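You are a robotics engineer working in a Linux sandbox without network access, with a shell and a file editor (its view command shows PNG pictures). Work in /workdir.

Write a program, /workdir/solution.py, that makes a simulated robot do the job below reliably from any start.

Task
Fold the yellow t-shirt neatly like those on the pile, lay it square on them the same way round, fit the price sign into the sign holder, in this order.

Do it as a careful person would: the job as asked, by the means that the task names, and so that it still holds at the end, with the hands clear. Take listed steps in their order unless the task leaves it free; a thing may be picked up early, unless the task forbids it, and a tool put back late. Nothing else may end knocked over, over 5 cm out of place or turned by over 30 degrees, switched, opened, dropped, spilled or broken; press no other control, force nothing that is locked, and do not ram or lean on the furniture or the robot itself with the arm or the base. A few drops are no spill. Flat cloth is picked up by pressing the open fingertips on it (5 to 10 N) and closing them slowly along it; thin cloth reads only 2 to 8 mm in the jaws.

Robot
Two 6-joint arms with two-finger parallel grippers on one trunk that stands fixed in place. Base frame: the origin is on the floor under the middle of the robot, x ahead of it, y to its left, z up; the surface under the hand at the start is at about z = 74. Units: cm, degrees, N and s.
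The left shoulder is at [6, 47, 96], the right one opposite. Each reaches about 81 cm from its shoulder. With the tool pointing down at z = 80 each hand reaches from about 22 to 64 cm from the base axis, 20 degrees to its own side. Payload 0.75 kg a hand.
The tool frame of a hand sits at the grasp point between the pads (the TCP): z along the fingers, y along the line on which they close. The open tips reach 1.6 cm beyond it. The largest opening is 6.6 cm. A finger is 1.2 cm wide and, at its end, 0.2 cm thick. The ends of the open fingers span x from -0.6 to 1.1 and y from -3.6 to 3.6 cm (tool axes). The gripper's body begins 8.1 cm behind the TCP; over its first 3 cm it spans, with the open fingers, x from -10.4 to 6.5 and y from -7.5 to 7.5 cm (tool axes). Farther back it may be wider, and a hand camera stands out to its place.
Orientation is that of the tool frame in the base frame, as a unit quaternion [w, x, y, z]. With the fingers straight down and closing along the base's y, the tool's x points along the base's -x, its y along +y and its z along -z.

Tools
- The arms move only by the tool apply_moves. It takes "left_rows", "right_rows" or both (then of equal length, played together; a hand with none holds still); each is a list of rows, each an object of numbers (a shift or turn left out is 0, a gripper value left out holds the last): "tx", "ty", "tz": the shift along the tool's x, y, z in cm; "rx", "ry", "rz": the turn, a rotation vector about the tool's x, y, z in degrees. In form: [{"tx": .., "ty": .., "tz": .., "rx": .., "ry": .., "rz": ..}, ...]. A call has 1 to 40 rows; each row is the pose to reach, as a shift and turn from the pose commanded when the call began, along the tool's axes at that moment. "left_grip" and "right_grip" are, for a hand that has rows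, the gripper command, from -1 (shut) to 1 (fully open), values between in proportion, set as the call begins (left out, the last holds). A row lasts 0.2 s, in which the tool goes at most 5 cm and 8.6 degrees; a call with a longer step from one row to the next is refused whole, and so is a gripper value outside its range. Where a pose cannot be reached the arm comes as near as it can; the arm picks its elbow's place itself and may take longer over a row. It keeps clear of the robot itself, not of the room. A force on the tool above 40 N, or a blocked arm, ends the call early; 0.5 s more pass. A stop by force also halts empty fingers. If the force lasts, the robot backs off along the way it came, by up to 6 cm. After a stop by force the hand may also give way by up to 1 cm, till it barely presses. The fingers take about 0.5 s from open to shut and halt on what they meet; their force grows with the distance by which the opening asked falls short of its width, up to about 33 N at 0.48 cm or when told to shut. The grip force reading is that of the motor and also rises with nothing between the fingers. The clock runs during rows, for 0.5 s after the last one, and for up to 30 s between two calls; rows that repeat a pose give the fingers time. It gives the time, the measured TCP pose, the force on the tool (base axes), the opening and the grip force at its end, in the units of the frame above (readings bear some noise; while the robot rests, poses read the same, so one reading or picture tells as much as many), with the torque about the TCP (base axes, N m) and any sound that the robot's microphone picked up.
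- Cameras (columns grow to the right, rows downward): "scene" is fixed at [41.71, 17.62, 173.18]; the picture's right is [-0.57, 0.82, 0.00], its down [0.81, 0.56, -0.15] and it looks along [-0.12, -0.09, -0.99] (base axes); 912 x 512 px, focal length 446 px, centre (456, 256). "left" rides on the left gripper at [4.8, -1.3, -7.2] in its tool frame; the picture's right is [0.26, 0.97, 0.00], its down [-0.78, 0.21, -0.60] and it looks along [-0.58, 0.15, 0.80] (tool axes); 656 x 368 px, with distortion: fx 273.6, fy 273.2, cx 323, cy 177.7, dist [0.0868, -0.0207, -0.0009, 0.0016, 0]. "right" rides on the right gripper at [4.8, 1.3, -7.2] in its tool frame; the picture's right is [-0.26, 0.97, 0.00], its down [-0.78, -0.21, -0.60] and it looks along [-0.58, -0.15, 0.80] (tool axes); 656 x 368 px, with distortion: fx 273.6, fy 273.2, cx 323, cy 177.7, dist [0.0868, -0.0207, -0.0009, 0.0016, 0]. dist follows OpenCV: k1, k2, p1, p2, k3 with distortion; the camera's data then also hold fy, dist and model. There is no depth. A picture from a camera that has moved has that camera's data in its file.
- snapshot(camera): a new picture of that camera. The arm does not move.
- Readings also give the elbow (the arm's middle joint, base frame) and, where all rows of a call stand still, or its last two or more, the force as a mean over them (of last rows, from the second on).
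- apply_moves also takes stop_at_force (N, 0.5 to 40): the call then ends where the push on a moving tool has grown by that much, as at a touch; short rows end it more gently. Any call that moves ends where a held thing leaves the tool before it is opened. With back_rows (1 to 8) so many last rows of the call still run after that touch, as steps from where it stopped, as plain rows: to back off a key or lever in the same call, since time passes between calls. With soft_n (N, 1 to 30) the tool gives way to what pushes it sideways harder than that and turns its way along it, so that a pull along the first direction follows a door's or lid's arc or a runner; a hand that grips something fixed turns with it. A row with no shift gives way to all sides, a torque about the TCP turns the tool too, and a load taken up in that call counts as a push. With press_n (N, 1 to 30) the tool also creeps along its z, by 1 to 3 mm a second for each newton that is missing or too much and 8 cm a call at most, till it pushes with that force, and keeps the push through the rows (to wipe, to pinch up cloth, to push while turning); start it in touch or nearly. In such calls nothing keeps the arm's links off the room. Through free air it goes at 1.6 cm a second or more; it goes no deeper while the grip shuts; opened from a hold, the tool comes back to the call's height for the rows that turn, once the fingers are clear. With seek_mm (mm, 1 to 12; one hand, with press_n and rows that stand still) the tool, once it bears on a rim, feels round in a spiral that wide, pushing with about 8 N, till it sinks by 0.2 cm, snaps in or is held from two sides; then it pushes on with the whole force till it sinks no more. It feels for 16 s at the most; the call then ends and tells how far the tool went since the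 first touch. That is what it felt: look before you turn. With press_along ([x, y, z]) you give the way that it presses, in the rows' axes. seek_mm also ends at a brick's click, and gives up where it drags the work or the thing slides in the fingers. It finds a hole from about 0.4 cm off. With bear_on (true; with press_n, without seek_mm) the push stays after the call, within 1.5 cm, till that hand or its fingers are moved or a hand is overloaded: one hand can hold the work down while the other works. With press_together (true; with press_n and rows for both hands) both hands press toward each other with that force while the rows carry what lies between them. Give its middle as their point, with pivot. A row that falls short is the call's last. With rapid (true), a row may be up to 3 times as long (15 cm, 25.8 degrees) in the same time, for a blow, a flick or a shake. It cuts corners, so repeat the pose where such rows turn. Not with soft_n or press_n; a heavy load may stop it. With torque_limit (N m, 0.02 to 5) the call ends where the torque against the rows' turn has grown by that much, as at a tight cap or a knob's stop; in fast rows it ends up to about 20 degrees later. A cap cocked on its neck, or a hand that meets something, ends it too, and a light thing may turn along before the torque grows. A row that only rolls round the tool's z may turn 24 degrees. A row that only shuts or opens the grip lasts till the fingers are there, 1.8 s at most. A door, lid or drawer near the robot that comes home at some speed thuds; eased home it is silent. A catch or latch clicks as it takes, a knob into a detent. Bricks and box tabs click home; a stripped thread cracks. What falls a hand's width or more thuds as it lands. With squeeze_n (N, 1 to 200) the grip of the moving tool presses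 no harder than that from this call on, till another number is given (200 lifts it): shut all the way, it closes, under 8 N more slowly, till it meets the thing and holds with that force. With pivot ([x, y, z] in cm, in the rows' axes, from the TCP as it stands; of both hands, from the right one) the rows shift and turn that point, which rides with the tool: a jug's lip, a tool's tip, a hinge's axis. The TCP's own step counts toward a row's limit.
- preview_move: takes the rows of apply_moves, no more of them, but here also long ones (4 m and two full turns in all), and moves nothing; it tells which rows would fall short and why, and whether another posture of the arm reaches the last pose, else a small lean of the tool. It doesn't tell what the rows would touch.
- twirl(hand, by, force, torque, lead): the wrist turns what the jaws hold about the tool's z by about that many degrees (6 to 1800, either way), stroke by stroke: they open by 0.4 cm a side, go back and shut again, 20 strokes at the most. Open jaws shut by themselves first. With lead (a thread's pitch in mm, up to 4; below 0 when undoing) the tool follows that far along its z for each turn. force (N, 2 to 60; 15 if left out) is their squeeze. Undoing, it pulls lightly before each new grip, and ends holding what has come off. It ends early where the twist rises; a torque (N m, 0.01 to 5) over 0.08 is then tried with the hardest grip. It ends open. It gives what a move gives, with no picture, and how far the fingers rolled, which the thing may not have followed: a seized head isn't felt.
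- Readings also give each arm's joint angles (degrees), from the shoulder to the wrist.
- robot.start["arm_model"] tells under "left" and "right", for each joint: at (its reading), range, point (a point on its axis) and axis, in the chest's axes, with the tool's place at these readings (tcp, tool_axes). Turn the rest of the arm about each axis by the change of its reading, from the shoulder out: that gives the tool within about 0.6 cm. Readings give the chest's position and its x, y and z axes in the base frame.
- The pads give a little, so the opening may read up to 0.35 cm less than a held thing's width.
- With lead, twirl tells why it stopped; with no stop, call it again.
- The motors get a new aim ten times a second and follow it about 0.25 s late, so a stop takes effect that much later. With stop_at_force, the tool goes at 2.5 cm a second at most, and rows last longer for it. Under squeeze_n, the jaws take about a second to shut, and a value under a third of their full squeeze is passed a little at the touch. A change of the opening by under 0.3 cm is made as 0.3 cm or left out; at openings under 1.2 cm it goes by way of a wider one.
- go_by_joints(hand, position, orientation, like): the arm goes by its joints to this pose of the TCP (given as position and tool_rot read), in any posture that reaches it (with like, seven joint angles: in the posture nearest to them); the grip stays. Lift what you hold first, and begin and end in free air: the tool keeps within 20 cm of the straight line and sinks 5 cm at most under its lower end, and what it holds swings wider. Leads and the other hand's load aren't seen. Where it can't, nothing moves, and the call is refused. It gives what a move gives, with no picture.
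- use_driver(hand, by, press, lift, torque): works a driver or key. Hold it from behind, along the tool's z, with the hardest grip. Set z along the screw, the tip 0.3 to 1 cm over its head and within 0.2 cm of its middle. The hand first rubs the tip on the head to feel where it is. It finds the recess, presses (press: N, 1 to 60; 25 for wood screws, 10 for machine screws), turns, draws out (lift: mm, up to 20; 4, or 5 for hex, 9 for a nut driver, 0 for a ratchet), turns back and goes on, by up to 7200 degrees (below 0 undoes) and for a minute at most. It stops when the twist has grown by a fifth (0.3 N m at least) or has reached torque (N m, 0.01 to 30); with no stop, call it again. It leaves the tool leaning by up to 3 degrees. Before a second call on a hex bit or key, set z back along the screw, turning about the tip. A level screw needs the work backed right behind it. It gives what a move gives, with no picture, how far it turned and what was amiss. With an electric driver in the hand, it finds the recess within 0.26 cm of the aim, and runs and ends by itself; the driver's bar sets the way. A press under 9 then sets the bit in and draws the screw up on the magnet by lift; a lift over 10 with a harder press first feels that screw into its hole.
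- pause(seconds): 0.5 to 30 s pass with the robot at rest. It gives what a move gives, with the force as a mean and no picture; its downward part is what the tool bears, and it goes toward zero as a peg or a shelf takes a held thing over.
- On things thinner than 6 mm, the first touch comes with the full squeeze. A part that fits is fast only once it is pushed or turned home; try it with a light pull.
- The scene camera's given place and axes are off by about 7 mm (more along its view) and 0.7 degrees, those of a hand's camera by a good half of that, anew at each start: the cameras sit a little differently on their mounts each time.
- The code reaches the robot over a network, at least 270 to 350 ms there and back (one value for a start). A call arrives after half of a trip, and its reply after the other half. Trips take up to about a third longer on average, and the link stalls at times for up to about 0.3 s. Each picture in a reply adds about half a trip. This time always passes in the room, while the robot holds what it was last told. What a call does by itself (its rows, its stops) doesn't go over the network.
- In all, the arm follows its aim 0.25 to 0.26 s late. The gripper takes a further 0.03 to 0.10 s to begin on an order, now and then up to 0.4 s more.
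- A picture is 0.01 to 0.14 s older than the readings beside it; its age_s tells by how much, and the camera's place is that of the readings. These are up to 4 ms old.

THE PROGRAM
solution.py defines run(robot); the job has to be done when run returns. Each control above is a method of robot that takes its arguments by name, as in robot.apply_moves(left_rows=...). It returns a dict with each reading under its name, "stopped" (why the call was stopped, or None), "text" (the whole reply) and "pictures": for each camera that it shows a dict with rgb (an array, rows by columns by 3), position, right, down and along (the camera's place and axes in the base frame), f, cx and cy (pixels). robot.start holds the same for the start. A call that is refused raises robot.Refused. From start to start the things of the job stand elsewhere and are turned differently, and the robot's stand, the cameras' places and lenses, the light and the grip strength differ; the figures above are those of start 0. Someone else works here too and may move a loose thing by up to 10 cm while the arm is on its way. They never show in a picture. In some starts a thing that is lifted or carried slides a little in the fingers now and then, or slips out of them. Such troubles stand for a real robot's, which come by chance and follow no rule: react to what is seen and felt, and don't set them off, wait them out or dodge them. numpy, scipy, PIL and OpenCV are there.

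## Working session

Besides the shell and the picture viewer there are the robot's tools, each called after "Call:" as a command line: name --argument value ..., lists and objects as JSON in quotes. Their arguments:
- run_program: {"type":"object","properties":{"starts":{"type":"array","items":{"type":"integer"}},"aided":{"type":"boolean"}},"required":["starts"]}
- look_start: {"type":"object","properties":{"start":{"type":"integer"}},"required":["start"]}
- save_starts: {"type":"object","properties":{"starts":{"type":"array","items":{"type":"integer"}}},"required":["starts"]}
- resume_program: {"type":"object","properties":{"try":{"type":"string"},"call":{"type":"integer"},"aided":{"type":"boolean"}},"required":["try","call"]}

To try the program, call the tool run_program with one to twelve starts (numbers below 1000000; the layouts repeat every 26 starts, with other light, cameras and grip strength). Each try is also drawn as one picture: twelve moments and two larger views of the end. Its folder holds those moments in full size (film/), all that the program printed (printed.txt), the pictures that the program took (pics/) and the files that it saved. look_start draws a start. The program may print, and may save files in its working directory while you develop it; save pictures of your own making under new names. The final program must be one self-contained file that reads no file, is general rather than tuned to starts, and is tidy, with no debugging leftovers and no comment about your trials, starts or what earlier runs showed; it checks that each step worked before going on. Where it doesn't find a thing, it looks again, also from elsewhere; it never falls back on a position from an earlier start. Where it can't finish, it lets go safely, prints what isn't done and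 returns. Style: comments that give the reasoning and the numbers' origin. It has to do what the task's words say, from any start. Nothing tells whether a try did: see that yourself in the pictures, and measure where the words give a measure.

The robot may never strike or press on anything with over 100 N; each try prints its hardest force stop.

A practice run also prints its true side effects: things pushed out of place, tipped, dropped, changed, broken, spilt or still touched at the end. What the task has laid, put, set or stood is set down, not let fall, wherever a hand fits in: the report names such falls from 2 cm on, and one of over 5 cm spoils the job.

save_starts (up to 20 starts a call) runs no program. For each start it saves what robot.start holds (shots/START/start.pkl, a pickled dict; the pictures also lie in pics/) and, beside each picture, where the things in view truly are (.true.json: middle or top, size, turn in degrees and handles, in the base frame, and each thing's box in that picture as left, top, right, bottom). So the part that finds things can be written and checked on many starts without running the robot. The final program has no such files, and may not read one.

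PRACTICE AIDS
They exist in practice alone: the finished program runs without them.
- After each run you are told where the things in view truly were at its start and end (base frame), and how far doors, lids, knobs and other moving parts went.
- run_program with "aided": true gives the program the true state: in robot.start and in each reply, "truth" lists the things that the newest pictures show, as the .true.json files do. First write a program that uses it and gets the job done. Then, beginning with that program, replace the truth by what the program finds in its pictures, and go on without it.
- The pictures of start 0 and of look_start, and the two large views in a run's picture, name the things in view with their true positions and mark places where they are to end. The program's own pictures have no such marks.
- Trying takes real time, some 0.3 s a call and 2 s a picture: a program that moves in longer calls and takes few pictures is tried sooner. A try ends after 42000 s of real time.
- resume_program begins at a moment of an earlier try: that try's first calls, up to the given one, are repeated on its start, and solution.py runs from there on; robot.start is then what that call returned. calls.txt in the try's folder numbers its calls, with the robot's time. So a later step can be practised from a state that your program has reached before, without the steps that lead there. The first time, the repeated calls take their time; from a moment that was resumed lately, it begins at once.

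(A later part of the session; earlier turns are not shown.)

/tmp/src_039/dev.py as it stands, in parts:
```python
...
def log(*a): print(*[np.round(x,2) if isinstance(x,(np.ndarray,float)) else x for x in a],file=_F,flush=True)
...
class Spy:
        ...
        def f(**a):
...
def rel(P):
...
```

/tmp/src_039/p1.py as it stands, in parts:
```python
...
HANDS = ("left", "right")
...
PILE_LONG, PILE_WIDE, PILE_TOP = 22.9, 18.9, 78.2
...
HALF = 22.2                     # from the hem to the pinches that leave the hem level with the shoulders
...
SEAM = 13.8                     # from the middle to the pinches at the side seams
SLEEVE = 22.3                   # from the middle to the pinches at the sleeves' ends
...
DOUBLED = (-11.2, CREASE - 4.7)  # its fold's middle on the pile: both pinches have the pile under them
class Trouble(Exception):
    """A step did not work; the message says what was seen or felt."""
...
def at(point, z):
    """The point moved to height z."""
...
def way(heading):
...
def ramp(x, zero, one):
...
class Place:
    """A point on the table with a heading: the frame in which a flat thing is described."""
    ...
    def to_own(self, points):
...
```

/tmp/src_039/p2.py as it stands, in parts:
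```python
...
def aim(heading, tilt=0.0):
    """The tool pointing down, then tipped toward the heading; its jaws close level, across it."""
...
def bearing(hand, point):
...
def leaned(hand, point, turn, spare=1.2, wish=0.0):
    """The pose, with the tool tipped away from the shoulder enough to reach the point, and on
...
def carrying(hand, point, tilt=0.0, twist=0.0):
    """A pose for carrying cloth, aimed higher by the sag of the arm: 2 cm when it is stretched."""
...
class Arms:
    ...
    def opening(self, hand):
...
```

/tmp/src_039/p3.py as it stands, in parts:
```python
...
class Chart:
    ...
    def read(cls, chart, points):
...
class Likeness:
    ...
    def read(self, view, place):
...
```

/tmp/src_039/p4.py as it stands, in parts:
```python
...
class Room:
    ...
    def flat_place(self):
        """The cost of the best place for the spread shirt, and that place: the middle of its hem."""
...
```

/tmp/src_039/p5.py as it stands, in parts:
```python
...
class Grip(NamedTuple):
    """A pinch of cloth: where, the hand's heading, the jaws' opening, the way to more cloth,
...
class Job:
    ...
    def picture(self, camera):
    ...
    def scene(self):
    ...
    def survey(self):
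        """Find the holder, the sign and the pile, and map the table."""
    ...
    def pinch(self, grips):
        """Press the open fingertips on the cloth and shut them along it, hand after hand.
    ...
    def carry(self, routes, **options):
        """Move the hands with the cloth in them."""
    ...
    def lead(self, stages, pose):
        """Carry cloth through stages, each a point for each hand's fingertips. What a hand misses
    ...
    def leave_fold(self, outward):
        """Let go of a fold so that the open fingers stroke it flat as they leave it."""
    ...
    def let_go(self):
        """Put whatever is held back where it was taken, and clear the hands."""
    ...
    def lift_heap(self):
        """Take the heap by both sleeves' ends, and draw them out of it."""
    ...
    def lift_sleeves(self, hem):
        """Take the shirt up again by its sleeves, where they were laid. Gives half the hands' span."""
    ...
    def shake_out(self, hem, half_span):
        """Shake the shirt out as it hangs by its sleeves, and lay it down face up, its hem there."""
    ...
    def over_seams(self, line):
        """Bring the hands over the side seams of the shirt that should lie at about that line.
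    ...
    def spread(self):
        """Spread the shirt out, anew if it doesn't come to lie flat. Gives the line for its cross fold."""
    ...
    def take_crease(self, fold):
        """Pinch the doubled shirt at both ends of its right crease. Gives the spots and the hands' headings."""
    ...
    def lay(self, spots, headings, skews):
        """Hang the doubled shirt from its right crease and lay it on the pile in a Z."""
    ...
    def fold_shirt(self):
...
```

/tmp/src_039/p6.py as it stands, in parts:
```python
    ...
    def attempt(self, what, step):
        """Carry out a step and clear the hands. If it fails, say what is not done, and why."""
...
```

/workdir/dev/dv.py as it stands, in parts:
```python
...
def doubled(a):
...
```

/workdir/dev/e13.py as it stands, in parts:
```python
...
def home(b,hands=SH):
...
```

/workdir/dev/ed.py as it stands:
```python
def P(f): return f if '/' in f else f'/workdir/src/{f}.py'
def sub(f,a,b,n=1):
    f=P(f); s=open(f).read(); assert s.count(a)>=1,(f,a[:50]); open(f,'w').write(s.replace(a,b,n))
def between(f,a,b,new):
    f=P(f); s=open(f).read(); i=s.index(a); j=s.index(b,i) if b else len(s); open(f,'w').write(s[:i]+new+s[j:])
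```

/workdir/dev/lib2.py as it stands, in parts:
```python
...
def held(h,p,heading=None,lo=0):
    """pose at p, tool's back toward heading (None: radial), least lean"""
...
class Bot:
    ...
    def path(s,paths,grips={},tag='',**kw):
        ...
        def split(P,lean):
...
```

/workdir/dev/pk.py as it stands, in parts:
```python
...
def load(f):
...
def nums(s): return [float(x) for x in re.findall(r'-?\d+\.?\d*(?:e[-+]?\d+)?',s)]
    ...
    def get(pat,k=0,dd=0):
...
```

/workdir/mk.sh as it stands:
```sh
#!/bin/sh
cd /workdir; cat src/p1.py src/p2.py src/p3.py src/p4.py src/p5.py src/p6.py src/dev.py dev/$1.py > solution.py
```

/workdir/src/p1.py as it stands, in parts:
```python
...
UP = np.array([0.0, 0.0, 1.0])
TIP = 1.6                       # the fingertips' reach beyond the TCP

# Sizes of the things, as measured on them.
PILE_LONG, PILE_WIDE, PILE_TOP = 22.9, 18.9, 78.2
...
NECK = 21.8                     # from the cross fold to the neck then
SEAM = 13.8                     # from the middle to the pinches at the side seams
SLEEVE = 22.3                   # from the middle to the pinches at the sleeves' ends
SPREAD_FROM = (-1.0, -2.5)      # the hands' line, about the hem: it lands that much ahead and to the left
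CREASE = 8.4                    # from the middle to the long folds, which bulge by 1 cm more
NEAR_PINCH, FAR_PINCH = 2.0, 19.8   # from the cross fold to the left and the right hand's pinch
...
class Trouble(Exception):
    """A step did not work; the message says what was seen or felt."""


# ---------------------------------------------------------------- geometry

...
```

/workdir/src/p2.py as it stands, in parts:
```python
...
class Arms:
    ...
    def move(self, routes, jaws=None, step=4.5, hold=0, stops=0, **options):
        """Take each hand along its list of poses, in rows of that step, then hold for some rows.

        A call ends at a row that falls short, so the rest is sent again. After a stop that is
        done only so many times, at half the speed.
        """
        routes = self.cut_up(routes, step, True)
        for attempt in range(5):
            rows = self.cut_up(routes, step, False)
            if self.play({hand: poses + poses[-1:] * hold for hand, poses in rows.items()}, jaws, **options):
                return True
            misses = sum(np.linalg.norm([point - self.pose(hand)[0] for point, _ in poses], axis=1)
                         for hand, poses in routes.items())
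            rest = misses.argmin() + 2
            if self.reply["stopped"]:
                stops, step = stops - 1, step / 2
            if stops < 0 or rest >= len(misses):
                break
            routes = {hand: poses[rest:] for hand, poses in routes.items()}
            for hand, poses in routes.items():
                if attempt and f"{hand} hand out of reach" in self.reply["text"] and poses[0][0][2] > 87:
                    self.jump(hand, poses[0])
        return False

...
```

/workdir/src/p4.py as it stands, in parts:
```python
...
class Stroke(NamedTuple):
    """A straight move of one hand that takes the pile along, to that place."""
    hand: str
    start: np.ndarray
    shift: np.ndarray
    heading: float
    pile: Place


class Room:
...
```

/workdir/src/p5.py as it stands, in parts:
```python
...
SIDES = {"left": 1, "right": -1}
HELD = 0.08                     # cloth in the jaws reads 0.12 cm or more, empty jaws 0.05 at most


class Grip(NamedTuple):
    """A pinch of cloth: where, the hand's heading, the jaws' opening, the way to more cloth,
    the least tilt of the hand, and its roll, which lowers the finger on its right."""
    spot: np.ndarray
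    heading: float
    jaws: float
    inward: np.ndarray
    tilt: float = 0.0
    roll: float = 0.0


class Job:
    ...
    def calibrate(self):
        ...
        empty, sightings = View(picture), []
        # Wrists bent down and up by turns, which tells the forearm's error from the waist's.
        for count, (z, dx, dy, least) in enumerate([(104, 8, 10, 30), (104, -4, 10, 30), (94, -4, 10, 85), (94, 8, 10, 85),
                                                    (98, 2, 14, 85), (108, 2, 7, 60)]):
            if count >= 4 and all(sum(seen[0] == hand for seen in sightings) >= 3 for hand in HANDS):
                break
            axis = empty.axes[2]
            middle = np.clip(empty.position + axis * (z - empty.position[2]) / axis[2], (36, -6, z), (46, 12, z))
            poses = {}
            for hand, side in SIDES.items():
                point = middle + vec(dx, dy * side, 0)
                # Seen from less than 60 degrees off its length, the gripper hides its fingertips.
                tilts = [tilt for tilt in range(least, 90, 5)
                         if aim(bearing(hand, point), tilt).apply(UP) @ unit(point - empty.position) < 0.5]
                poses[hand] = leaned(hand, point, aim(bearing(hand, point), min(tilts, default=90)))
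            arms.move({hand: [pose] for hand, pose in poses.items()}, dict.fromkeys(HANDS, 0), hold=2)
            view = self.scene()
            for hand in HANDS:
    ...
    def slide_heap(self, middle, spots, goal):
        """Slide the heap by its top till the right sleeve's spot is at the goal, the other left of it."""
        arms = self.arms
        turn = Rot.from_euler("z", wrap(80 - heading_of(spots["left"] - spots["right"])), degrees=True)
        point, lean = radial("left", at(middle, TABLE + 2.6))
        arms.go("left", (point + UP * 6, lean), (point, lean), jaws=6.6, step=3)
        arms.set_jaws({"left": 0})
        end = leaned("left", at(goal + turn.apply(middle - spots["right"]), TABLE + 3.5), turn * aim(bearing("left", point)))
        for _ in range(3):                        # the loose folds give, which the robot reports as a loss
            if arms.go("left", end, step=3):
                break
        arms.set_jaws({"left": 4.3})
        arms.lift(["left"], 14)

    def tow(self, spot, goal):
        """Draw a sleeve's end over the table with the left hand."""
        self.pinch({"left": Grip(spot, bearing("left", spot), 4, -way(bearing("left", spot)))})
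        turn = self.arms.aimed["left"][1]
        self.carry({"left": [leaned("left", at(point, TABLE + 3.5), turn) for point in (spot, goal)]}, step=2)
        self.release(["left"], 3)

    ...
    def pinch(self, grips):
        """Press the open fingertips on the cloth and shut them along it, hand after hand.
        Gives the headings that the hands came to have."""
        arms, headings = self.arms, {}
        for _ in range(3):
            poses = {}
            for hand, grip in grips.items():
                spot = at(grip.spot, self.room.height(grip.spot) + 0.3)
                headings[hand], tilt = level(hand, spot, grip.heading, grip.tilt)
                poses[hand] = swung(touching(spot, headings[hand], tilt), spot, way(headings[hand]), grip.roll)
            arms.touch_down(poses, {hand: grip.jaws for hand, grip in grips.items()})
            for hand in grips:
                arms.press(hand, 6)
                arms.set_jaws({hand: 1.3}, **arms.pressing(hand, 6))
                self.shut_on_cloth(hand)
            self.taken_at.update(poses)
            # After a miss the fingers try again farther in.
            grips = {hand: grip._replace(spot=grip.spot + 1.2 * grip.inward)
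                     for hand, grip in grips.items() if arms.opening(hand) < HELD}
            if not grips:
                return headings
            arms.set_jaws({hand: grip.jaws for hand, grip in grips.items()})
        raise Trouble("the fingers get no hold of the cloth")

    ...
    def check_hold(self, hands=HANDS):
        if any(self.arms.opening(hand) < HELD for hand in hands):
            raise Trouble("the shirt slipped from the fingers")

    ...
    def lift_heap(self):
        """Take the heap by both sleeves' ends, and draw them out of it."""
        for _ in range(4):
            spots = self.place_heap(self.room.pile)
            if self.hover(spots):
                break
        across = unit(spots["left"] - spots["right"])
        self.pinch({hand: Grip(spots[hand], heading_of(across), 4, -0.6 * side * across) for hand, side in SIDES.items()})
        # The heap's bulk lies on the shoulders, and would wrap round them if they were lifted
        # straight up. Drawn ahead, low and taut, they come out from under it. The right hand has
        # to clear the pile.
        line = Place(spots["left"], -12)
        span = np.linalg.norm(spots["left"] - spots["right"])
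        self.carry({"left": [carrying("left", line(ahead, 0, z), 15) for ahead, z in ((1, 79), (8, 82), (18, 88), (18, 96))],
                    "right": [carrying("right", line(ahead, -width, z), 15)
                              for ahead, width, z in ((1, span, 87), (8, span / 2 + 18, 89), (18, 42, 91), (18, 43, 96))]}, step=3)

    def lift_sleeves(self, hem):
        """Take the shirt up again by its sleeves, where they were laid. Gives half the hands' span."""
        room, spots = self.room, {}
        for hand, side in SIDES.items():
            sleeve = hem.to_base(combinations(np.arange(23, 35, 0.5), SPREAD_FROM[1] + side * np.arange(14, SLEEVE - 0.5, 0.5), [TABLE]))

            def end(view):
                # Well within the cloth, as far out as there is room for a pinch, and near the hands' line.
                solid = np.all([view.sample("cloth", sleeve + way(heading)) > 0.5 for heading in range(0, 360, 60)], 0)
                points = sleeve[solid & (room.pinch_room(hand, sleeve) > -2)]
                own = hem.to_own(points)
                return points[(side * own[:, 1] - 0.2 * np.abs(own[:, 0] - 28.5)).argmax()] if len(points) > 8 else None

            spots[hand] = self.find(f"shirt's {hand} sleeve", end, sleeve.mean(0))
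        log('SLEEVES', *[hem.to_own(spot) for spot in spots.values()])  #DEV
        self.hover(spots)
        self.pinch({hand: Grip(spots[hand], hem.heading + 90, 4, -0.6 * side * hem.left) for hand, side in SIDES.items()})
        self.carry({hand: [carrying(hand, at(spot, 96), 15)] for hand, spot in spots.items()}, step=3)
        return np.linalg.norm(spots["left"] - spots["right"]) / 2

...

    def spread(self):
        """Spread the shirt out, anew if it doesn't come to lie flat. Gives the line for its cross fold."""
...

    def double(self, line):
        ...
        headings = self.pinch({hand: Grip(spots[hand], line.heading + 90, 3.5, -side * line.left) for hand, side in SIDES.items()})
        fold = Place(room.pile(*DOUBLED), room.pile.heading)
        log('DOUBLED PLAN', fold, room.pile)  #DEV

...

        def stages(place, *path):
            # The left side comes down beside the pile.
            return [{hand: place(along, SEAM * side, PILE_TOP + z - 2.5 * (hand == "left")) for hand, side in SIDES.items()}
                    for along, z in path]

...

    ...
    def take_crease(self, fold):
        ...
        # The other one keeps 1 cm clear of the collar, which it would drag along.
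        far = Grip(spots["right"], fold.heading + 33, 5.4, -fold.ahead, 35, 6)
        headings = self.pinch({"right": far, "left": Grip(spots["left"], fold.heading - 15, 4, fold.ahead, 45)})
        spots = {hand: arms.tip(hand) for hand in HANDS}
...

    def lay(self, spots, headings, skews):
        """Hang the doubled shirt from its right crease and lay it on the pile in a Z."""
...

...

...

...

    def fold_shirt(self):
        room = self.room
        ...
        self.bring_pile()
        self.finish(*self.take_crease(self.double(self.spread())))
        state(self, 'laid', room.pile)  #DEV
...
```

```bash
cd /workdir && cat > /tmp/gr.py <<'E'
import sys,glob,re,collections; sys.path.insert(0,'/workdir/dev')
from pk import *
S=collections.defaultdict(list)
for run in '029 030 031 032 033 034 035 036 038 039'.split():
  for d in sorted(glob.glob(f'/workdir/runs/{run}_start*')):
    try: L=open(d+'/log.txt').read().split('\n')
    except: continue
    ph='heap'; o={}
    for k,l in enumerate(L):
        if l.startswith('FLAT (') and ph=='heap': ph='seam'
        if l.startswith('DOUBLED PLAN'): ph='crease'
        if l.startswith('HELD AT'): ph='later'
        if ' pinch ' in l[:16]:
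            for m in re.finditer(r'([lr]) \[[^|]*? o([\d.]+) g',l):
                if float(m[2])>2: o[m[1]]=round(float(m[2])*2)/2
        if l.startswith('GRIP'):
            h=l.split()[1][0]; S[(ph,h,o.get(h))].append(nums(l)[-2])
for k in sorted(S,key=str): 
    a=np.array(S[k]); print(k,len(a),'miss',(a<.08).sum(),'thin',((a>=.08)&(a<.225)).sum(),np.percentile(a,[10,50,90]).round(2))
E
python3 /tmp/gr.py; python3 - <<'E'
import json,glob
t=json.load(open(sorted(glob.glob('/workdir/shots/30/pics/*scene*.true.json'))[0]))
print([x for x in (t if isinstance(t,list) else t.get('things',t)) if 'shirt' in x['name']])
E
```

```text
('crease', 'l', 4.0) 62 miss 7 thin 8 [0.02 0.29 0.39]
('crease', 'r', 5.0) 3 miss 0 thin 0 [0.44 0.61 0.66]
('crease', 'r', 5.5) 10 miss 0 thin 0 [0.29 0.33 0.38]
('crease', 'r', 6.0) 18 miss 0 thin 0 [0.28 0.34 0.44]
('crease', 'r', 6.5) 30 miss 0 thin 0 [0.32 0.4  0.46]
('heap', 'l', 3.0) 5 miss 0 thin 0 [0.27 0.3  0.37]
('heap', 'l', 4.0) 74 miss 1 thin 7 [0.22 0.3  0.42]
('heap', 'r', 2.0) 1 miss 0 thin 0 [0.24 0.24 0.24]
('heap', 'r', 4.0) 67 miss 4 thin 10 [0.2  0.26 0.38]
('later', 'l', 5.5) 15 miss 8 thin 3 [0.   0.   0.39]
('later', 'r', 5.5) 8 miss 0 thin 0 [0.35 0.37 0.51]
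('later', 'r', 6.5) 13 miss 0 thin 0 [0.41 0.53 0.77]
('seam', 'l', 3.5) 66 miss 2 thin 9 [0.2  0.3  0.41]
('seam', 'l', 4.0) 7 miss 0 thin 1 [0.27 0.34 0.39]
('seam', 'r', 3.5) 70 miss 6 thin 7 [0.16 0.3  0.4 ]
('seam', 'r', 4.0) 5 miss 3 thin 1 [0.   0.   0.25]
[{'name': 'yellow t-shirt', 'centre': [59.2, 42.2, 77.2], 'corners': [[65.6, 31.2, 74.6], [64.7, 48.2, 79.8], [50.8, 51.0, 74.4], [50.4, 38.6, 75.3]], 'top_z': 84.4, 'own_corners': [[51.1, 40.1, 74.2], [57.9, 42.5, 74.2], [64.9, 32.3, 74.1], [52.8, 49.1, 74.1]], 'lies_open': 0.19, 'neck': [67.1, 40.4, 74.5], 'box': [145, 256, 282, 428]}]
```

```bash
cd /workdir && cat > dev/rl.py <<'E'
"""rl.py run: truth of each lay"""
import sys,glob,re; sys.path.insert(0,'/workdir/dev')
from pk import *
import collections; A=collections.defaultdict(list)
for d in sorted(glob.glob(f'/workdir/runs/{sys.argv[1]}_start*')):
    L=open(d+'/log.txt').read().split('\n')
    for k,l in enumerate(L):
        if l.startswith(('HELD0','HELD1','HELD2','HELD3','HELD4','HELD5','STATE laid')) and 'REL' in L[k+1]:
            q=nums(L[k+1]); A[l[:5]].append(q)
            print(d.split('start')[1].rjust(3),l[:5],'hemL %5.1f %5.1f hemR %5.1f %5.1f slR %5.1f %5.1f slL %5.1f %5.1f neck %5.1f %5.1f | NR %5.1f %5.1f FR %5.1f %5.1f FL %5.1f %5.1f NL %5.1f %5.1f top %.1f'%tuple(q))
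for k,a in A.items():
    for n,f in(('mean',np.mean),('sd  ',np.std)): print(n,k,'hemL %5.1f %5.1f hemR %5.1f %5.1f slR %5.1f %5.1f slL %5.1f %5.1f neck %5.1f %5.1f | NR %5.1f %5.1f FR %5.1f %5.1f FL %5.1f %5.1f NL %5.1f %5.1f top %.1f'%tuple(f(a,0)))
E
python3 dev/rl.py 039 | grep -v "HELD[12] hem" ; grep -A28 "^TWISTS" runs/039_start117/log.txt | cut -c1-200
```

```text
107 HELD0 hemL   5.8  -1.3 hemR   7.3  -2.3 slR   0.3   2.5 slL  -2.7   1.4 neck   8.8   0.5 | NR -10.2  -7.1 FR   9.9  -6.7 FL   8.8   7.9 NL -12.7   7.9 top 82.3
107 STATE hemL   5.8  -1.1 hemR   7.2  -1.8 slR   0.6   3.2 slL  -3.0  -0.5 neck   8.6   0.6 | NR -10.0  -8.7 FR  10.1  -5.7 FL   8.9   8.0 NL -12.9   8.1 top 81.8
112 HELD0 hemL   7.5   3.6 hemR   8.3  -6.6 slR   3.0   0.4 slL  -2.9  -0.4 neck   9.0   1.3 | NR  -9.1  -8.5 FR   8.4  -7.5 FL   8.2  10.1 NL -13.4   7.4 top 82.8
112 STATE hemL   8.7   0.5 hemR   8.9  -7.8 slR   3.4   0.7 slL  -4.2  -2.2 neck  10.1   0.7 | NR  -9.7  -9.1 FR  10.0  -9.4 FL  10.0   8.3 NL -10.1   9.8 top 81.7
117 HELD0 hemL   8.1   1.8 hemR   7.7  -8.7 slR  -0.1   2.6 slL  -1.3  -1.1 neck   8.8  -1.4 | NR  -9.9  -8.0 FR   8.5  -9.4 FL   8.3   9.4 NL -11.3   6.4 top 82.3
117 STATE hemL   9.6   2.4 hemR   8.2  -8.8 slR   0.8   2.6 slL   1.4  -1.1 neck   8.9  -2.2 | NR -10.5  -9.5 FR   9.3 -10.2 FL   8.2   9.0 NL  -8.9   6.9 top 83.8
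120 HELD0 hemL  11.3   3.8 hemR  10.3  -5.7 slR   3.8   3.7 slL   4.1   0.7 neck  11.9  -1.2 | NR -10.0  -6.9 FR  12.5  -5.3 FL  12.0   8.8 NL  -9.1   7.0 top 82.5
120 STATE hemL  10.2   3.5 hemR  10.5  -4.7 slR   3.6   4.6 slL   3.5   1.0 neck  11.5  -0.2 | NR  -9.9  -7.4 FR   8.9  -9.0 FL  11.5   8.7 NL -10.2   7.8 top 81.8
121 HELD0 hemL   8.3   5.8 hemR   8.3  -6.7 slR   0.2   0.8 slL  -2.0  -0.3 neck   9.1   1.2 | NR -10.1  -8.4 FR   8.5  -7.9 FL   8.9  10.7 NL -11.7  10.2 top 82.6
121 STATE hemL   9.8   3.5 hemR   8.2  -6.1 slR  -0.0   1.4 slL  -0.7  -1.7 neck   9.5   0.5 | NR -11.3  -8.3 FR   8.7  -8.3 FL  10.2   9.7 NL  -9.8  10.3 top 81.6
122 HELD0 hemL  10.0   5.6 hemR  10.0  -5.7 slR  -1.6   3.2 slL   1.4   0.8 neck   8.9  -0.2 | NR -10.6  -7.8 FR   9.1  -8.8 FL  10.7  10.0 NL  -9.6  11.5 top 82.1
122 STATE hemL  11.5   2.1 hemR  10.5  -7.9 slR  -2.0  -2.6 slL   1.2  -2.1 neck   9.3  -1.7 | NR -10.7  -9.4 FR   9.2 -11.1 FL  10.9   8.7 NL  -7.3   7.7 top 83.4
123 HELD0 hemL   7.7   0.3 hemR   5.9  -3.1 slR   1.5   2.1 slL  -1.7   0.7 neck  10.3  -0.7 | NR -10.7  -7.3 FR  11.9  -5.2 FL  11.9   7.8 NL -11.9   8.4 top 82.4
123 STATE hemL   8.6   0.7 hemR   7.1  -3.3 slR   0.2   2.5 slL  -1.3   0.6 neck  10.7  -0.2 | NR -10.5  -7.3 FR  11.6  -5.5 FL  12.4   8.0 NL  -9.1  10.2 top 82.2
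125 HELD0 hemL   5.8   5.1 hemR   8.0  -6.5 slR   3.3   3.7 slL  -0.1   0.1 neck   9.0  -0.8 | NR -11.2  -7.1 FR   8.4  -8.2 FL   6.7  10.1 NL -13.5   8.8 top 83.5
125 STATE hemL   5.6   8.3 hemR   8.9  -6.6 slR   2.6   3.9 slL  -0.3   1.0 neck   8.7  -0.2 | NR -11.2  -8.5 FR   8.8  -9.9 FL   6.2  10.3 NL -13.9   8.5 top 81.0
127 HELD0 hemL   9.3   5.4 hemR   9.0  -7.1 slR  -1.9   0.3 slL   1.9  -1.7 neck   8.8   0.9 | NR  -9.8  -9.1 FR   9.7  -7.9 FL   9.9  10.8 NL -12.0   8.5 top 82.5
127 STATE hemL   8.4   2.6 hemR   8.6  -5.5 slR  -2.2   1.3 slL  -0.6  -3.3 neck   8.7   1.0 | NR  -9.2 -10.1 FR  10.3  -8.6 FL   9.9   9.8 NL -12.1   9.4 top 82.4
135 HELD0 hemL   6.5  -1.9 hemR   8.5  -3.4 slR   0.0   4.0 slL  -2.3   3.1 neck  10.9  -0.1 | NR -11.4  -5.5 FR  10.6  -6.1 FL   7.9  10.1 NL  -8.6   9.7 top 82.6
135 STATE hemL   5.5  -3.2 hemR   9.1  -2.8 slR   1.0   4.9 slL  -0.1   3.1 neck  11.8   0.1 | NR -10.5  -7.1 FR  10.6  -7.0 FL   7.7  11.0 NL -11.4   7.1 top 82.3
mean HELD0 hemL   8.0   2.8 hemR   8.3  -5.6 slR   0.8   2.3 slL  -0.6   0.3 neck   9.6  -0.0 | NR -10.3  -7.6 FR   9.8  -7.3 FL   9.3   9.6 NL -11.4   8.6 top 82.6
sd   HELD0 hemL   1.7   2.8 hemR   1.2   1.9 slR   1.9   1.3 slL   2.2   1.3 neck   1.0   0.9 | NR   0.7   1.0 FR   1.4   1.4 FL   1.7   1.0 NL   1.6   1.5 top 0.4
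mean STATE hemL   8.4   1.9 hemR   8.7  -5.5 slR   0.8   2.2 slL  -0.4  -0.5 neck   9.8  -0.2 | NR -10.4  -8.5 FR   9.7  -8.5 FL   9.6   9.2 NL -10.6   8.6 top 82.2
sd   STATE hemL   2.0   2.9 hemR   1.1   2.2 slR   1.9   2.1 slL   2.1   1.8 neck   1.1   1.0 | NR   0.6   1.0 FR   0.9   1.8 FL   1.8   1.0 NL   1.9   1.2 top 0.8
TWISTS 23 -13
[141 carry t=275.9 w=2450] l [46.9 -6.7 88.6] e[-0.4  0.4 -4. ] F[ 2 -2 -2] o0.35 g33.3 q[62 40 34 -7] | r [ 63.5 -11.7  90.8] e[-0.4  0.  -1.6] F[-10  -5  -1] o0.45 g32.8 q[ 43 -14  55  22] 
[142 carry t=279.1 w=2502] l [ 50.   -8.8 119.2] e[ 1.2 -0.3 -3.3] F[ 0  2 -3] o0.35 g33.7 q[36 42 35 -6] | r [ 66.2 -11.7 116.4] e[ 0.5  1.  -3.6] F[-2  1  0] o0.45 g33.1 q[ 38 -20  41  26] 
[143 carry t=280.4 w=2519] l [ 49.3  -8.6 117.2] e[ 0.5  0.  -1.2] F[-2  4 -2] o0.35 g33.0 q[35 36 41  1] | r [ 65.6 -12.3 114.8] e[ 0.   0.4 -1.2] F[-9 -4 -3] o0.45 g33.3 q[ 37 -18  46  23] 
   miss [ 1.06 -1.41 -0.32] [ 1.36  0.85 -0.6 ]
[144 carry t=281.8 w=2536] l [ 48.   -7.3 113. ] e[ 0.3 -0.  -1.2] F[ 0  2 -2] o0.35 g32.7 q[35 29 52  9] | r [ 64.2 -13.1 111.2] e[ 0.   0.4 -0.8] F[-4  0 -1] o0.45 g32.6 q[ 38 -14  54  20] 
   miss [-0.31  0.06 -0.42] [-0.13 -0.09  0.04]
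[145 carry t=283.2 w=2554] l [ 48.6  -4.4 108.9] e[ 0.1 -0.2 -1.2] F[-4  5 -4] o0.35 g33.0 q[35 28 62 11] | r [ 64.9 -10.1 106.2] e[-0.2  0.2 -1.5] F[-10  -5  -2] o0.45 g32.7 q[ 36 -16  52  23] 
   miss [-0.38 -0.   -0.34] [-0.22 -0.15 -0.58]
[146 carry t=284.6 w=2572] l [ 50.1  -0.4 102.4] e[ 0.2 -0.4 -3.6] F[ 8 -6  0] o0.35 g33.0 q[56 35 52 -2] | r [ 66.1  -6.  102.7] e[-0.1  0.  -1.5] F[-5  0 -1] o0.45 g32.9 q[ 37 -23  40  34] 
   miss [ 0.09 -0.21 -2.56] [ 0.15 -0.09  0.47]
[147 carry t=286.1 w=2590] l [ 51.    4.5 100.2] e[ 0.1 -0.2 -3.5] F[ 9 -5 -1] o0.35 g33.6 q[ 69  42  49 -13] | r [66.8 -1.4 97.7] e[-0.3  0.2 -1.8] F[-7 -5  1] o0.45 g33.0 q[ 34 -37  29  51] 
   miss [-0.08  0.25 -0.26] [-0.08  0.25  0.1 ]
[148 carry t=287.6 w=2614] l [51.7  8.2 95.6] e[-0.1 -0.1 -3. ] F[ 9 -4 -2] o0.35 g33.1 q[ 79  50  45 -27] | r [67.4  2.4 92.9] e[-0.5  0.5 -1.6] F[-7 -1  4] o0.45 g33.4 q[ 29 -91  19 109] 
   miss [-0.22  0.06  0.11] [-0.29  0.25  0.76]
[149 carry t=288.7 w=2646] l [51.8  8.3 95.6] e[-0.3  0.  -2.9] F[ 3  0 -2] o0.35 g33.4 q[ 79  50  44 -27] | r [67.4  2.4 92.5] e[-0.7  1.  -1.2] F[-4  1  2] o0.45 g33.0 q[ 29 -90  19 107] 
   miss [-0.13  0.14  0.11] [-0.35  0.36  0.39]
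[150 carry t=289.9 w=2671] l [51.7  6.  95.8] e[ 0.1  0.7 -1.5] F[ 2  3 -4] o0.35 g33.5 q[ 77  49  42 -24] | r [66.9  0.2 88.9] e[-1.1  1.6 -3.2] F[-2  6  0] o0.45 g32.8 q[ 37 -62  19  78] 
   miss [0.44 0.68 1.5 ] [-0.2   0.85 -2.38]
[151 carry t=291.4 w=2697] l [50.2  0.9 92. ] e[ 0.1  0.5 -1.1] F[0 2 0] o0.35 g33.0 q[ 74  50  36 -23] | r [66.2 -5.6 87.5] e[-0.9  0.7 -4.1] F[-6  0 -2] o0.43 g33.1 q[ 36 -23  38  34] 
   miss [-0.08 -0.28  0.59] [-0.02 -1.12 -1.73]
[152 carry t=293.3 w=2730] l [47.2 -6.4 85.6] e[-0.3  0.4 -0.9] F[-1  3  2] o0.35 g33.3 q[ 66  51  28 -20] | r [ 63.8 -12.2  83.8] e[-0.7  0.2 -4.1] F[ 3  5 -2] o0.43 g33.4 q[ 46 -15  48  23] 
   miss [-0.41 -0.09  0.48] [-0.06 -0.76 -0.71]
[153 carry t=294.6 w=2756] l [46.5 -9.  82.6] e[-0.5  0.2 -0.9] F[-2  3  1] o0.35 g32.8 q[ 60  49  27 -17] | r [ 62.9 -14.4  81.8] e[-0.6 -0.3 -3.9] F[ 6  6 -1] o0.43 g33.4 q[ 57 -16  41  24] 
   miss [-0.15 -0.14  0.12] [ 0.04 -0.44 -0.61]
[154 carry t=295.7 w=2780] l [46.5 -9.1 82.6] e[-0.6  0.  -0.8] F[-2  2  2] o0.35 g32.7 q[ 60  49  26 -17] | r [ 62.8 -14.4  81.9] e[-0.7 -0.7 -3.8] F[-3 -1 -1] o0.43 g33.3 q[ 57 -16  41  25] 
   miss [-0.14 -0.23  0.11] [-0.04 -0.41 -0.52]
  snap 155 scene ('own', [[65.2, -5.9, 78.3], [62.6, -16.0, 78.5], [57.4, -3.3, 79.7], [55.4, -6.7, 79.1]], [65.2, -9.1, 78.8], 82.3) ([56.9, -6.3], -12.0) ([56.7, -6.0], -15.0)
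HELD0
```

```bash
cd /workdir && cat > /tmp/edit1.py <<'E'
import sys; sys.path.insert(0,'/workdir/dev')
from ed import *
sub('p1','''# ---------------------------------------------------------------- geometry''','''class Slip(Trouble):
    """The shirt has left the fingers."""


# ---------------------------------------------------------------- geometry''')
sub('p1','''    """A step did not work; the message says what was seen or felt."""


class Slip''','''    """A step did not work; the message says what was seen or felt."""


class Slip''')
sub('p1','''TIP = 1.6                       # the fingertips' reach beyond the TCP
''','''TIP = 1.6                       # the fingertips' reach beyond the TCP
HELD = 0.08                     # cloth in the jaws reads 0.12 cm or more, empty jaws 0.05 at most
''')
sub('p5','''HELD = 0.08                     # cloth in the jaws reads 0.12 cm or more, empty jaws 0.05 at most
''','')
sub('p1','SEAM = 13.8                     # from the middle to the pinches at the side seams',
 'SEAM = 14.1                     # from the middle to the pinches at the side seams, 1.8 cm inside them')
sub('p1','CREASE = 8.4 ','CREASE = 8.1 ')
sub('p2','''        A call ends at a row that falls short, so the rest is sent again. After a stop that is
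        done only so many times, at half the speed.''','''        A call ends at a row that falls short, so the rest is sent again. After a stop that is
        done only so many times, at half the speed, and not if a hand has lost what it held.''')
sub('p2','''                stops, step = stops - 1, step / 2
''','''                stops, step = stops - 1 if all(self.opening(hand) > HELD for hand in routes) else -1, step / 2
''')
sub('p5','''    """A pinch of cloth: where, the hand's heading, the jaws' opening, the way to more cloth,
    the least tilt of the hand, and its roll, which lowers the finger on its right."""''','''    """A pinch of cloth: where, the hand's heading, the jaws' opening, the shift for another try,
    the least tilt of the hand, its roll, which lowers the finger on its right, and how thick
    a good hold reads at least."""''')
sub('p5','''    inward: np.ndarray
    tilt: float = 0.0
    roll: float = 0.0
''','''    shift: np.ndarray
    tilt: float = 0.0
    roll: float = 0.0
    thick: float = HELD
''')
between('p5','        for _ in range(3):\n            poses = {}\n            for hand, grip in grips.items():','            poses = {}\n            for hand, grip in grips.items():','        for count in range(4):\n')
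between('p5','            # After a miss the fingers try again farther in.','            if not grips:','''            # After a miss the fingers try again close by, opened wider. In the end a thin hold has to do.
            grips = {hand: grip._replace(spot=grip.spot + grip.shift, jaws=min(grip.jaws + 0.7, 6.6))
                     for hand, grip in grips.items() if arms.opening(hand) < (grip.thick if count < 2 else HELD)}
''')
sub('p5','4, -way(bearing("left", spot)))})','4, -1.2 * way(bearing("left", spot)))})')
sub('p5','4, -0.6 * side * across)','4, -0.7 * side * across)')
sub('p5','4, -0.6 * side * hem.left)','4, -0.7 * side * hem.left)')
sub('p5','raise Trouble("the shirt slipped from the fingers")','raise Slip("the shirt slipped from the fingers")')
between('p5','    def spread(self):','        fold = Place(room.pile(*DOUBLED)','''    def spread_and_double(self):
        """Spread the shirt out and double it. It is spread anew if it doesn't come to lie flat, and
        put back where it was taken if a hand loses it."""
        hem = None
        for _ in range(6):
            try:
                if hem is None:
                    self.lift_heap()
                    _, place = self.room.flat_place()
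                    log('FLAT PLAN', place)  #DEV
                    self.shake_out(place, SLEEVE)
                    hem = place
                line = self.over_seams(Place(hem(HALF), hem.heading))
                if line:
                    return self.double(line)
                self.shake_out(hem, self.lift_sleeves(hem))
            except Slip:
                log('SLIP')  #DEV
                self.let_go()
        raise Trouble("the shirt does not lie spread out")

    def double(self, line):
        """Lift the shirt by its side seams, at that line across it, and lay it down doubled."""
        room = self.room
        # The left hand creeps ahead by 0.5 cm as it presses. Front and back together read 0.24 cm or
        # more; if it holds the front alone, the back sags and draws the left side into a pleat.
        headings = self.pinch({"left": Grip(line(-0.5, SEAM + 0.3), line.heading + 90, 3.5, -0.3 * line.ahead, thick=0.225),
                               "right": Grip(line(0, 0.3 - SEAM), line.heading + 90, 3.5, 0.4 * line.left, thick=0.16)})
''')
sub('p5','along, SEAM * side, PILE_TOP + z - 2.5','along, SEAM * side + 0.3, PILE_TOP + z - 2.5')
sub('p5','fold.heading + 33, 5.4, -fold.ahead, 35, 6)','fold.heading + 33, 5.4, -1.2 * fold.ahead, 35, 6)')
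sub('p5','fold.heading - 15, 4, fold.ahead, 45)','fold.heading - 15, 4, 1.2 * fold.ahead, 45)')
between('p5','    def lay(self, spots, headings, skews):','    def fold_shirt(self):','''    def lay(self, spots, headings, path, higher, ahead):
        """Hang the doubled shirt from its right crease and lay it on the pile in a Z."""
        pile = self.room.pile

        def pose(hand, point):
            # A hand that twisted would pleat the cloth. Both lean away from each other.
            toward, tilt = (-45, 50) if hand == "left" else (-5, 35)
            lean = Rot.from_rotvec(way(headings[hand] + toward - 90) * tilt, degrees=True)
            return leaned(hand, carrying(hand, point)[0], lean * aim(headings[hand]))

        def stages(*path):
            # The fold's end hangs lower than the collar's. The left hand makes up for that, which
            # swings the lower edge toward it; so both hands keep ahead while they are high.
            return [{hand: pile(pile.to_own(spots[hand])[0] + ahead * high, left, PILE_TOP + z + higher * high * (hand == "left"))
                     for hand in HANDS} for left, z in path for high in [ramp(z, 2, 10.8)]]

        self.carry({hand: [pose(hand, at(spots[hand], PILE_TOP + 13))] for hand in HANDS}, step=2.5, hold=1)
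        self.carry({hand: [pose(hand, stage[hand]) for stage in stages((-1, 25), (path[0][0], 38))] for hand in HANDS}, step=3.5, hold=2)
        # The left sleeve and flap go down leftward, the front back over them, the right flap under it.
        self.lead(stages(*path), pose)

''')
sub('p5','self.finish(*self.take_crease(self.double(self.spread())))','self.finish(*self.take_crease(self.spread_and_double()))')
E
python3 /tmp/edit1.py && cat > dev/e30.py <<'E'

Job.inspect=lambda s:None
def peek(s):
    s.k=getattr(s,'k',0)+1
    if s.k in getattr(s,'peeks',()): s.scene(); log('PEEK',s.k)
Job.peek=peek
CHORD=[(8,12.3),(4,10),(-3,5),(-5.6,2.9),(-5.6,2.9)]
ARC=[(5.5,13.8),(1,11.5),(-2.5,7.8),(-5.6,2.9),(-5.6,2.9)]
DRAG=[(-6.5,33),(-6.5,27.5),(-1.5,22.2),(3,17.3),(7,17.3),(11,17.3)]
SLIP=[(-3.5,33),(-3.5,28),(1,23.4),(5.5,18.7)]
V=[(DRAG+[(10.6,13.2)]+CHORD,1.0,1.0),
   (SLIP+[(10.4,13.2),(10.4,13.2)]+CHORD,2.2,1.8),
   (SLIP+[(9,14.8),(9,14.8)]+ARC,1.5,1.3),
   (DRAG+[(9,15)]+ARC,2.2,1.8),
   (DRAG+[(9.5,14.4)]+CHORD,0,0.3)]
def finish(s,spots,headings):
    P=s.room.pile; first=int(abs(s.home.origin[0]*100))%5
    for k in range(5):
        n=(first+k)%5; s.k=0; s.peeks=(len(V[n][0])-5,len(V[n][0])-3)
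        s.lay(spots,headings,*V[n])
        s.scene(); log('HELD%d'%n,k); rel(P)
        s.picture('left'); s.picture('right')
    s.leave_fold(-P.left)
Job.finish=finish
def main(robot):
    job=Job(robot); job.survey()
    job.attempt('fold',job.fold_shirt)
E
./mk.sh e30 && cat dev/mock.py | head -80 && rm -f /tmp/mock/log.txt; python3 dev/mock.py 19; grep -n "REACH\|GAP\|TROUBLE\|Trace\|HELD" /tmp/mock/log.txt | head -40
```

```text
"""kinematic dry run of solution.py: catches code errors and over-long rows"""
import sys,os,json,pickle,runpy,copy,numpy as np
from scipy.spatial.transform import Rotation as Rot
class Refused(Exception): pass
class Mock:
    Refused=Refused
    def __init__(s,n):
        s.start=pickle.load(open(f'/workdir/shots/{n}/start.pkl','rb')); T={}
        for c in ('scene','left','right'):
            for t in json.load(open(f'/workdir/shots/{n}/pics/000_{c}.true.json'))['things']: T[(t['name'],str(t.get('centre')))]=t
        import glob; sys.path.insert(0,'/workdir/dev'); from tops import load
        for d in sorted(glob.glob(f'/workdir/runs/0[2-9][0-9]_start{n}')):
            F=sorted(glob.glob(d+'/pics/*_scene.png'))
            if int(d.split('/')[-1][:3]) in (23,24,25,26) and len(F)>1: s.start['pictures']['scene']=load(F[1])
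        s.start['truth']=list(T.values()); s.st={k:v for k,v in s.start.items() if k not in('pictures','arm_model')}; s.st['text']=''
    def apply_moves(s,**k):
        st=s.st=dict(s.st); f=3 if k.get('rapid') else 1; L=set()
        for h in('left','right'):
            if h+'_rows' not in k: continue
            rows=k[h+'_rows']; assert 1<=len(rows)<=40; L.add(len(rows))
            q=st[h+'_tool_rot']; R=Rot.from_quat([*q[1:],q[0]]); t0=np.zeros(3); r0=Rot.identity()
            for r in rows:
                t=np.array([r.get(a,0) for a in('tx','ty','tz')]); rr=Rot.from_rotvec([r.get(a,0) for a in('rx','ry','rz')],degrees=True)
                assert np.linalg.norm(t-t0)<=5*f+1e-3,('step',h,t-t0); assert np.degrees((r0.inv()*rr).magnitude())<=8.6*f+1e-3,('turn',h,np.degrees((r0.inv()*rr).magnitude()))
                t0,r0=t,rr
            st[h+'_position']=np.round(np.array(st[h+'_position'])+R.apply(t0),2).tolist(); q=(R*r0).as_quat(); st[h+'_tool_rot']=[q[3],*q[:3]]
            if h+'_grip' in k: assert -1<=k[h+'_grip']<=1; st[h+'_opening']=round(max(.8,(k[h+'_grip']+1)*3.3),2); st[h+'_grip_force']=20*(k[h+'_grip']<-.99)
        assert len(L)==1; st['clock']=round(st['clock']+L.pop()*.2+.9,1)
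        return dict(st,pictures={})
    def snapshot(s,camera): return dict(s.st,pictures={camera:s.start['pictures'][camera]})
    def go_by_joints(s,hand,position,orientation,like):
        s.st=dict(s.st); s.st[hand+'_position']=position; s.st[hand+'_tool_rot']=orientation; return dict(s.st,pictures={})
    def pause(s,seconds): return dict(s.st,pictures={})
def patch(G):
    Job,Place,fp=G['Job'],G['Place'],G['find_pile']
    G['find_flat']=lambda v,g:g; G['find_doubled']=lambda v,g:g
    G['find_pile']=lambda v,near=None: near or fp(v); G['Likeness'].find=lambda s,v,near: near; G['fit_closely']=lambda v,p,*l:(p,l[0])
    sh,fs=Job.slide_heap,Job.find_shirt
    def slide(s,m,sp,goal):
        cloth=s.find_shirt(); sh(s,m,sp,goal); r,l=sp['right'],sp['left']; s.fake=goal+Rot.from_euler('z',-100-G['heading_of'](r-l),degrees=True).apply(cloth-r)
    def find(s):
        if hasattr(s,'fake'): s.look_again(); return s.fake
        s.look_again(); return G['loose_cloth'](s.last_view,s.home)
    Job.slide_heap,Job.find_shirt=slide,find; Job.calibrate=lambda s:None; Job.disturbed=lambda s:False
if __name__=='__main__':
    os.makedirs('/tmp/mock',exist_ok=True); os.chdir('/tmp/mock')
    for n in sys.argv[1:]:
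        m=Mock(int(n)); G={}; exec(compile(open('/workdir/solution.py').read(),'solution.py','exec'),G); patch(G); G['run'](m)
        print(n,'ok',m.st['clock'],[l.strip() for l in open('log.txt') if 'REACH' in l or 'Error' in l or 'GAP' in l] if os.path.exists('log.txt') else '')
Not done: fold; the shirt does not lie neatly folded and square on the pile.
19 ok 291.4 ['GAP 152 0.4 2 3', 'GAP 153 0.4 0 3', 'GAP 154 0.6 0 2', 'GAP 159 0.9 0 2', 'GAP 161 0.7 0 4', 'GAP 162 1.0 0 2', 'GAP 171 0.9 2 3', 'GAP 172 0.9 0 3', 'REACH 205 left -1.3', 'REACH 206 left -1.3', 'REACH 207 left -0.1']
110:HELD AT [ 1.99 -8.1  78.86] [19.82 -8.13 78.79] [-9.21 -4.7  78.86] [ 8.62 -4.73 78.79] {'right': np.float64(40.50892530178426), 'left': np.float64(-38.41646298802474)}
173:HELD2 0
208:HELD3 1
218:   GAP 152 0.4 2 3
221:   GAP 153 0.4 0 3
224:   GAP 154 0.6 0 2
235:   GAP 159 0.9 0 2
240:   GAP 161 0.7 0 4
243:   GAP 162 1.0 0 2
249:HELD4 2
259:   GAP 171 0.9 2 3
262:   GAP 172 0.9 0 3
286:HELD0 3
319:HELD1 4
324:   REACH 205 left -1.3
326:   REACH 206 left -1.3
328:   REACH 207 left -0.1
342:TROUBLE the shirt does not lie neatly folded and square on the pile
```

```bash
cd /workdir && cp -r src /tmp/src_040
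```

```text
(no output)
```

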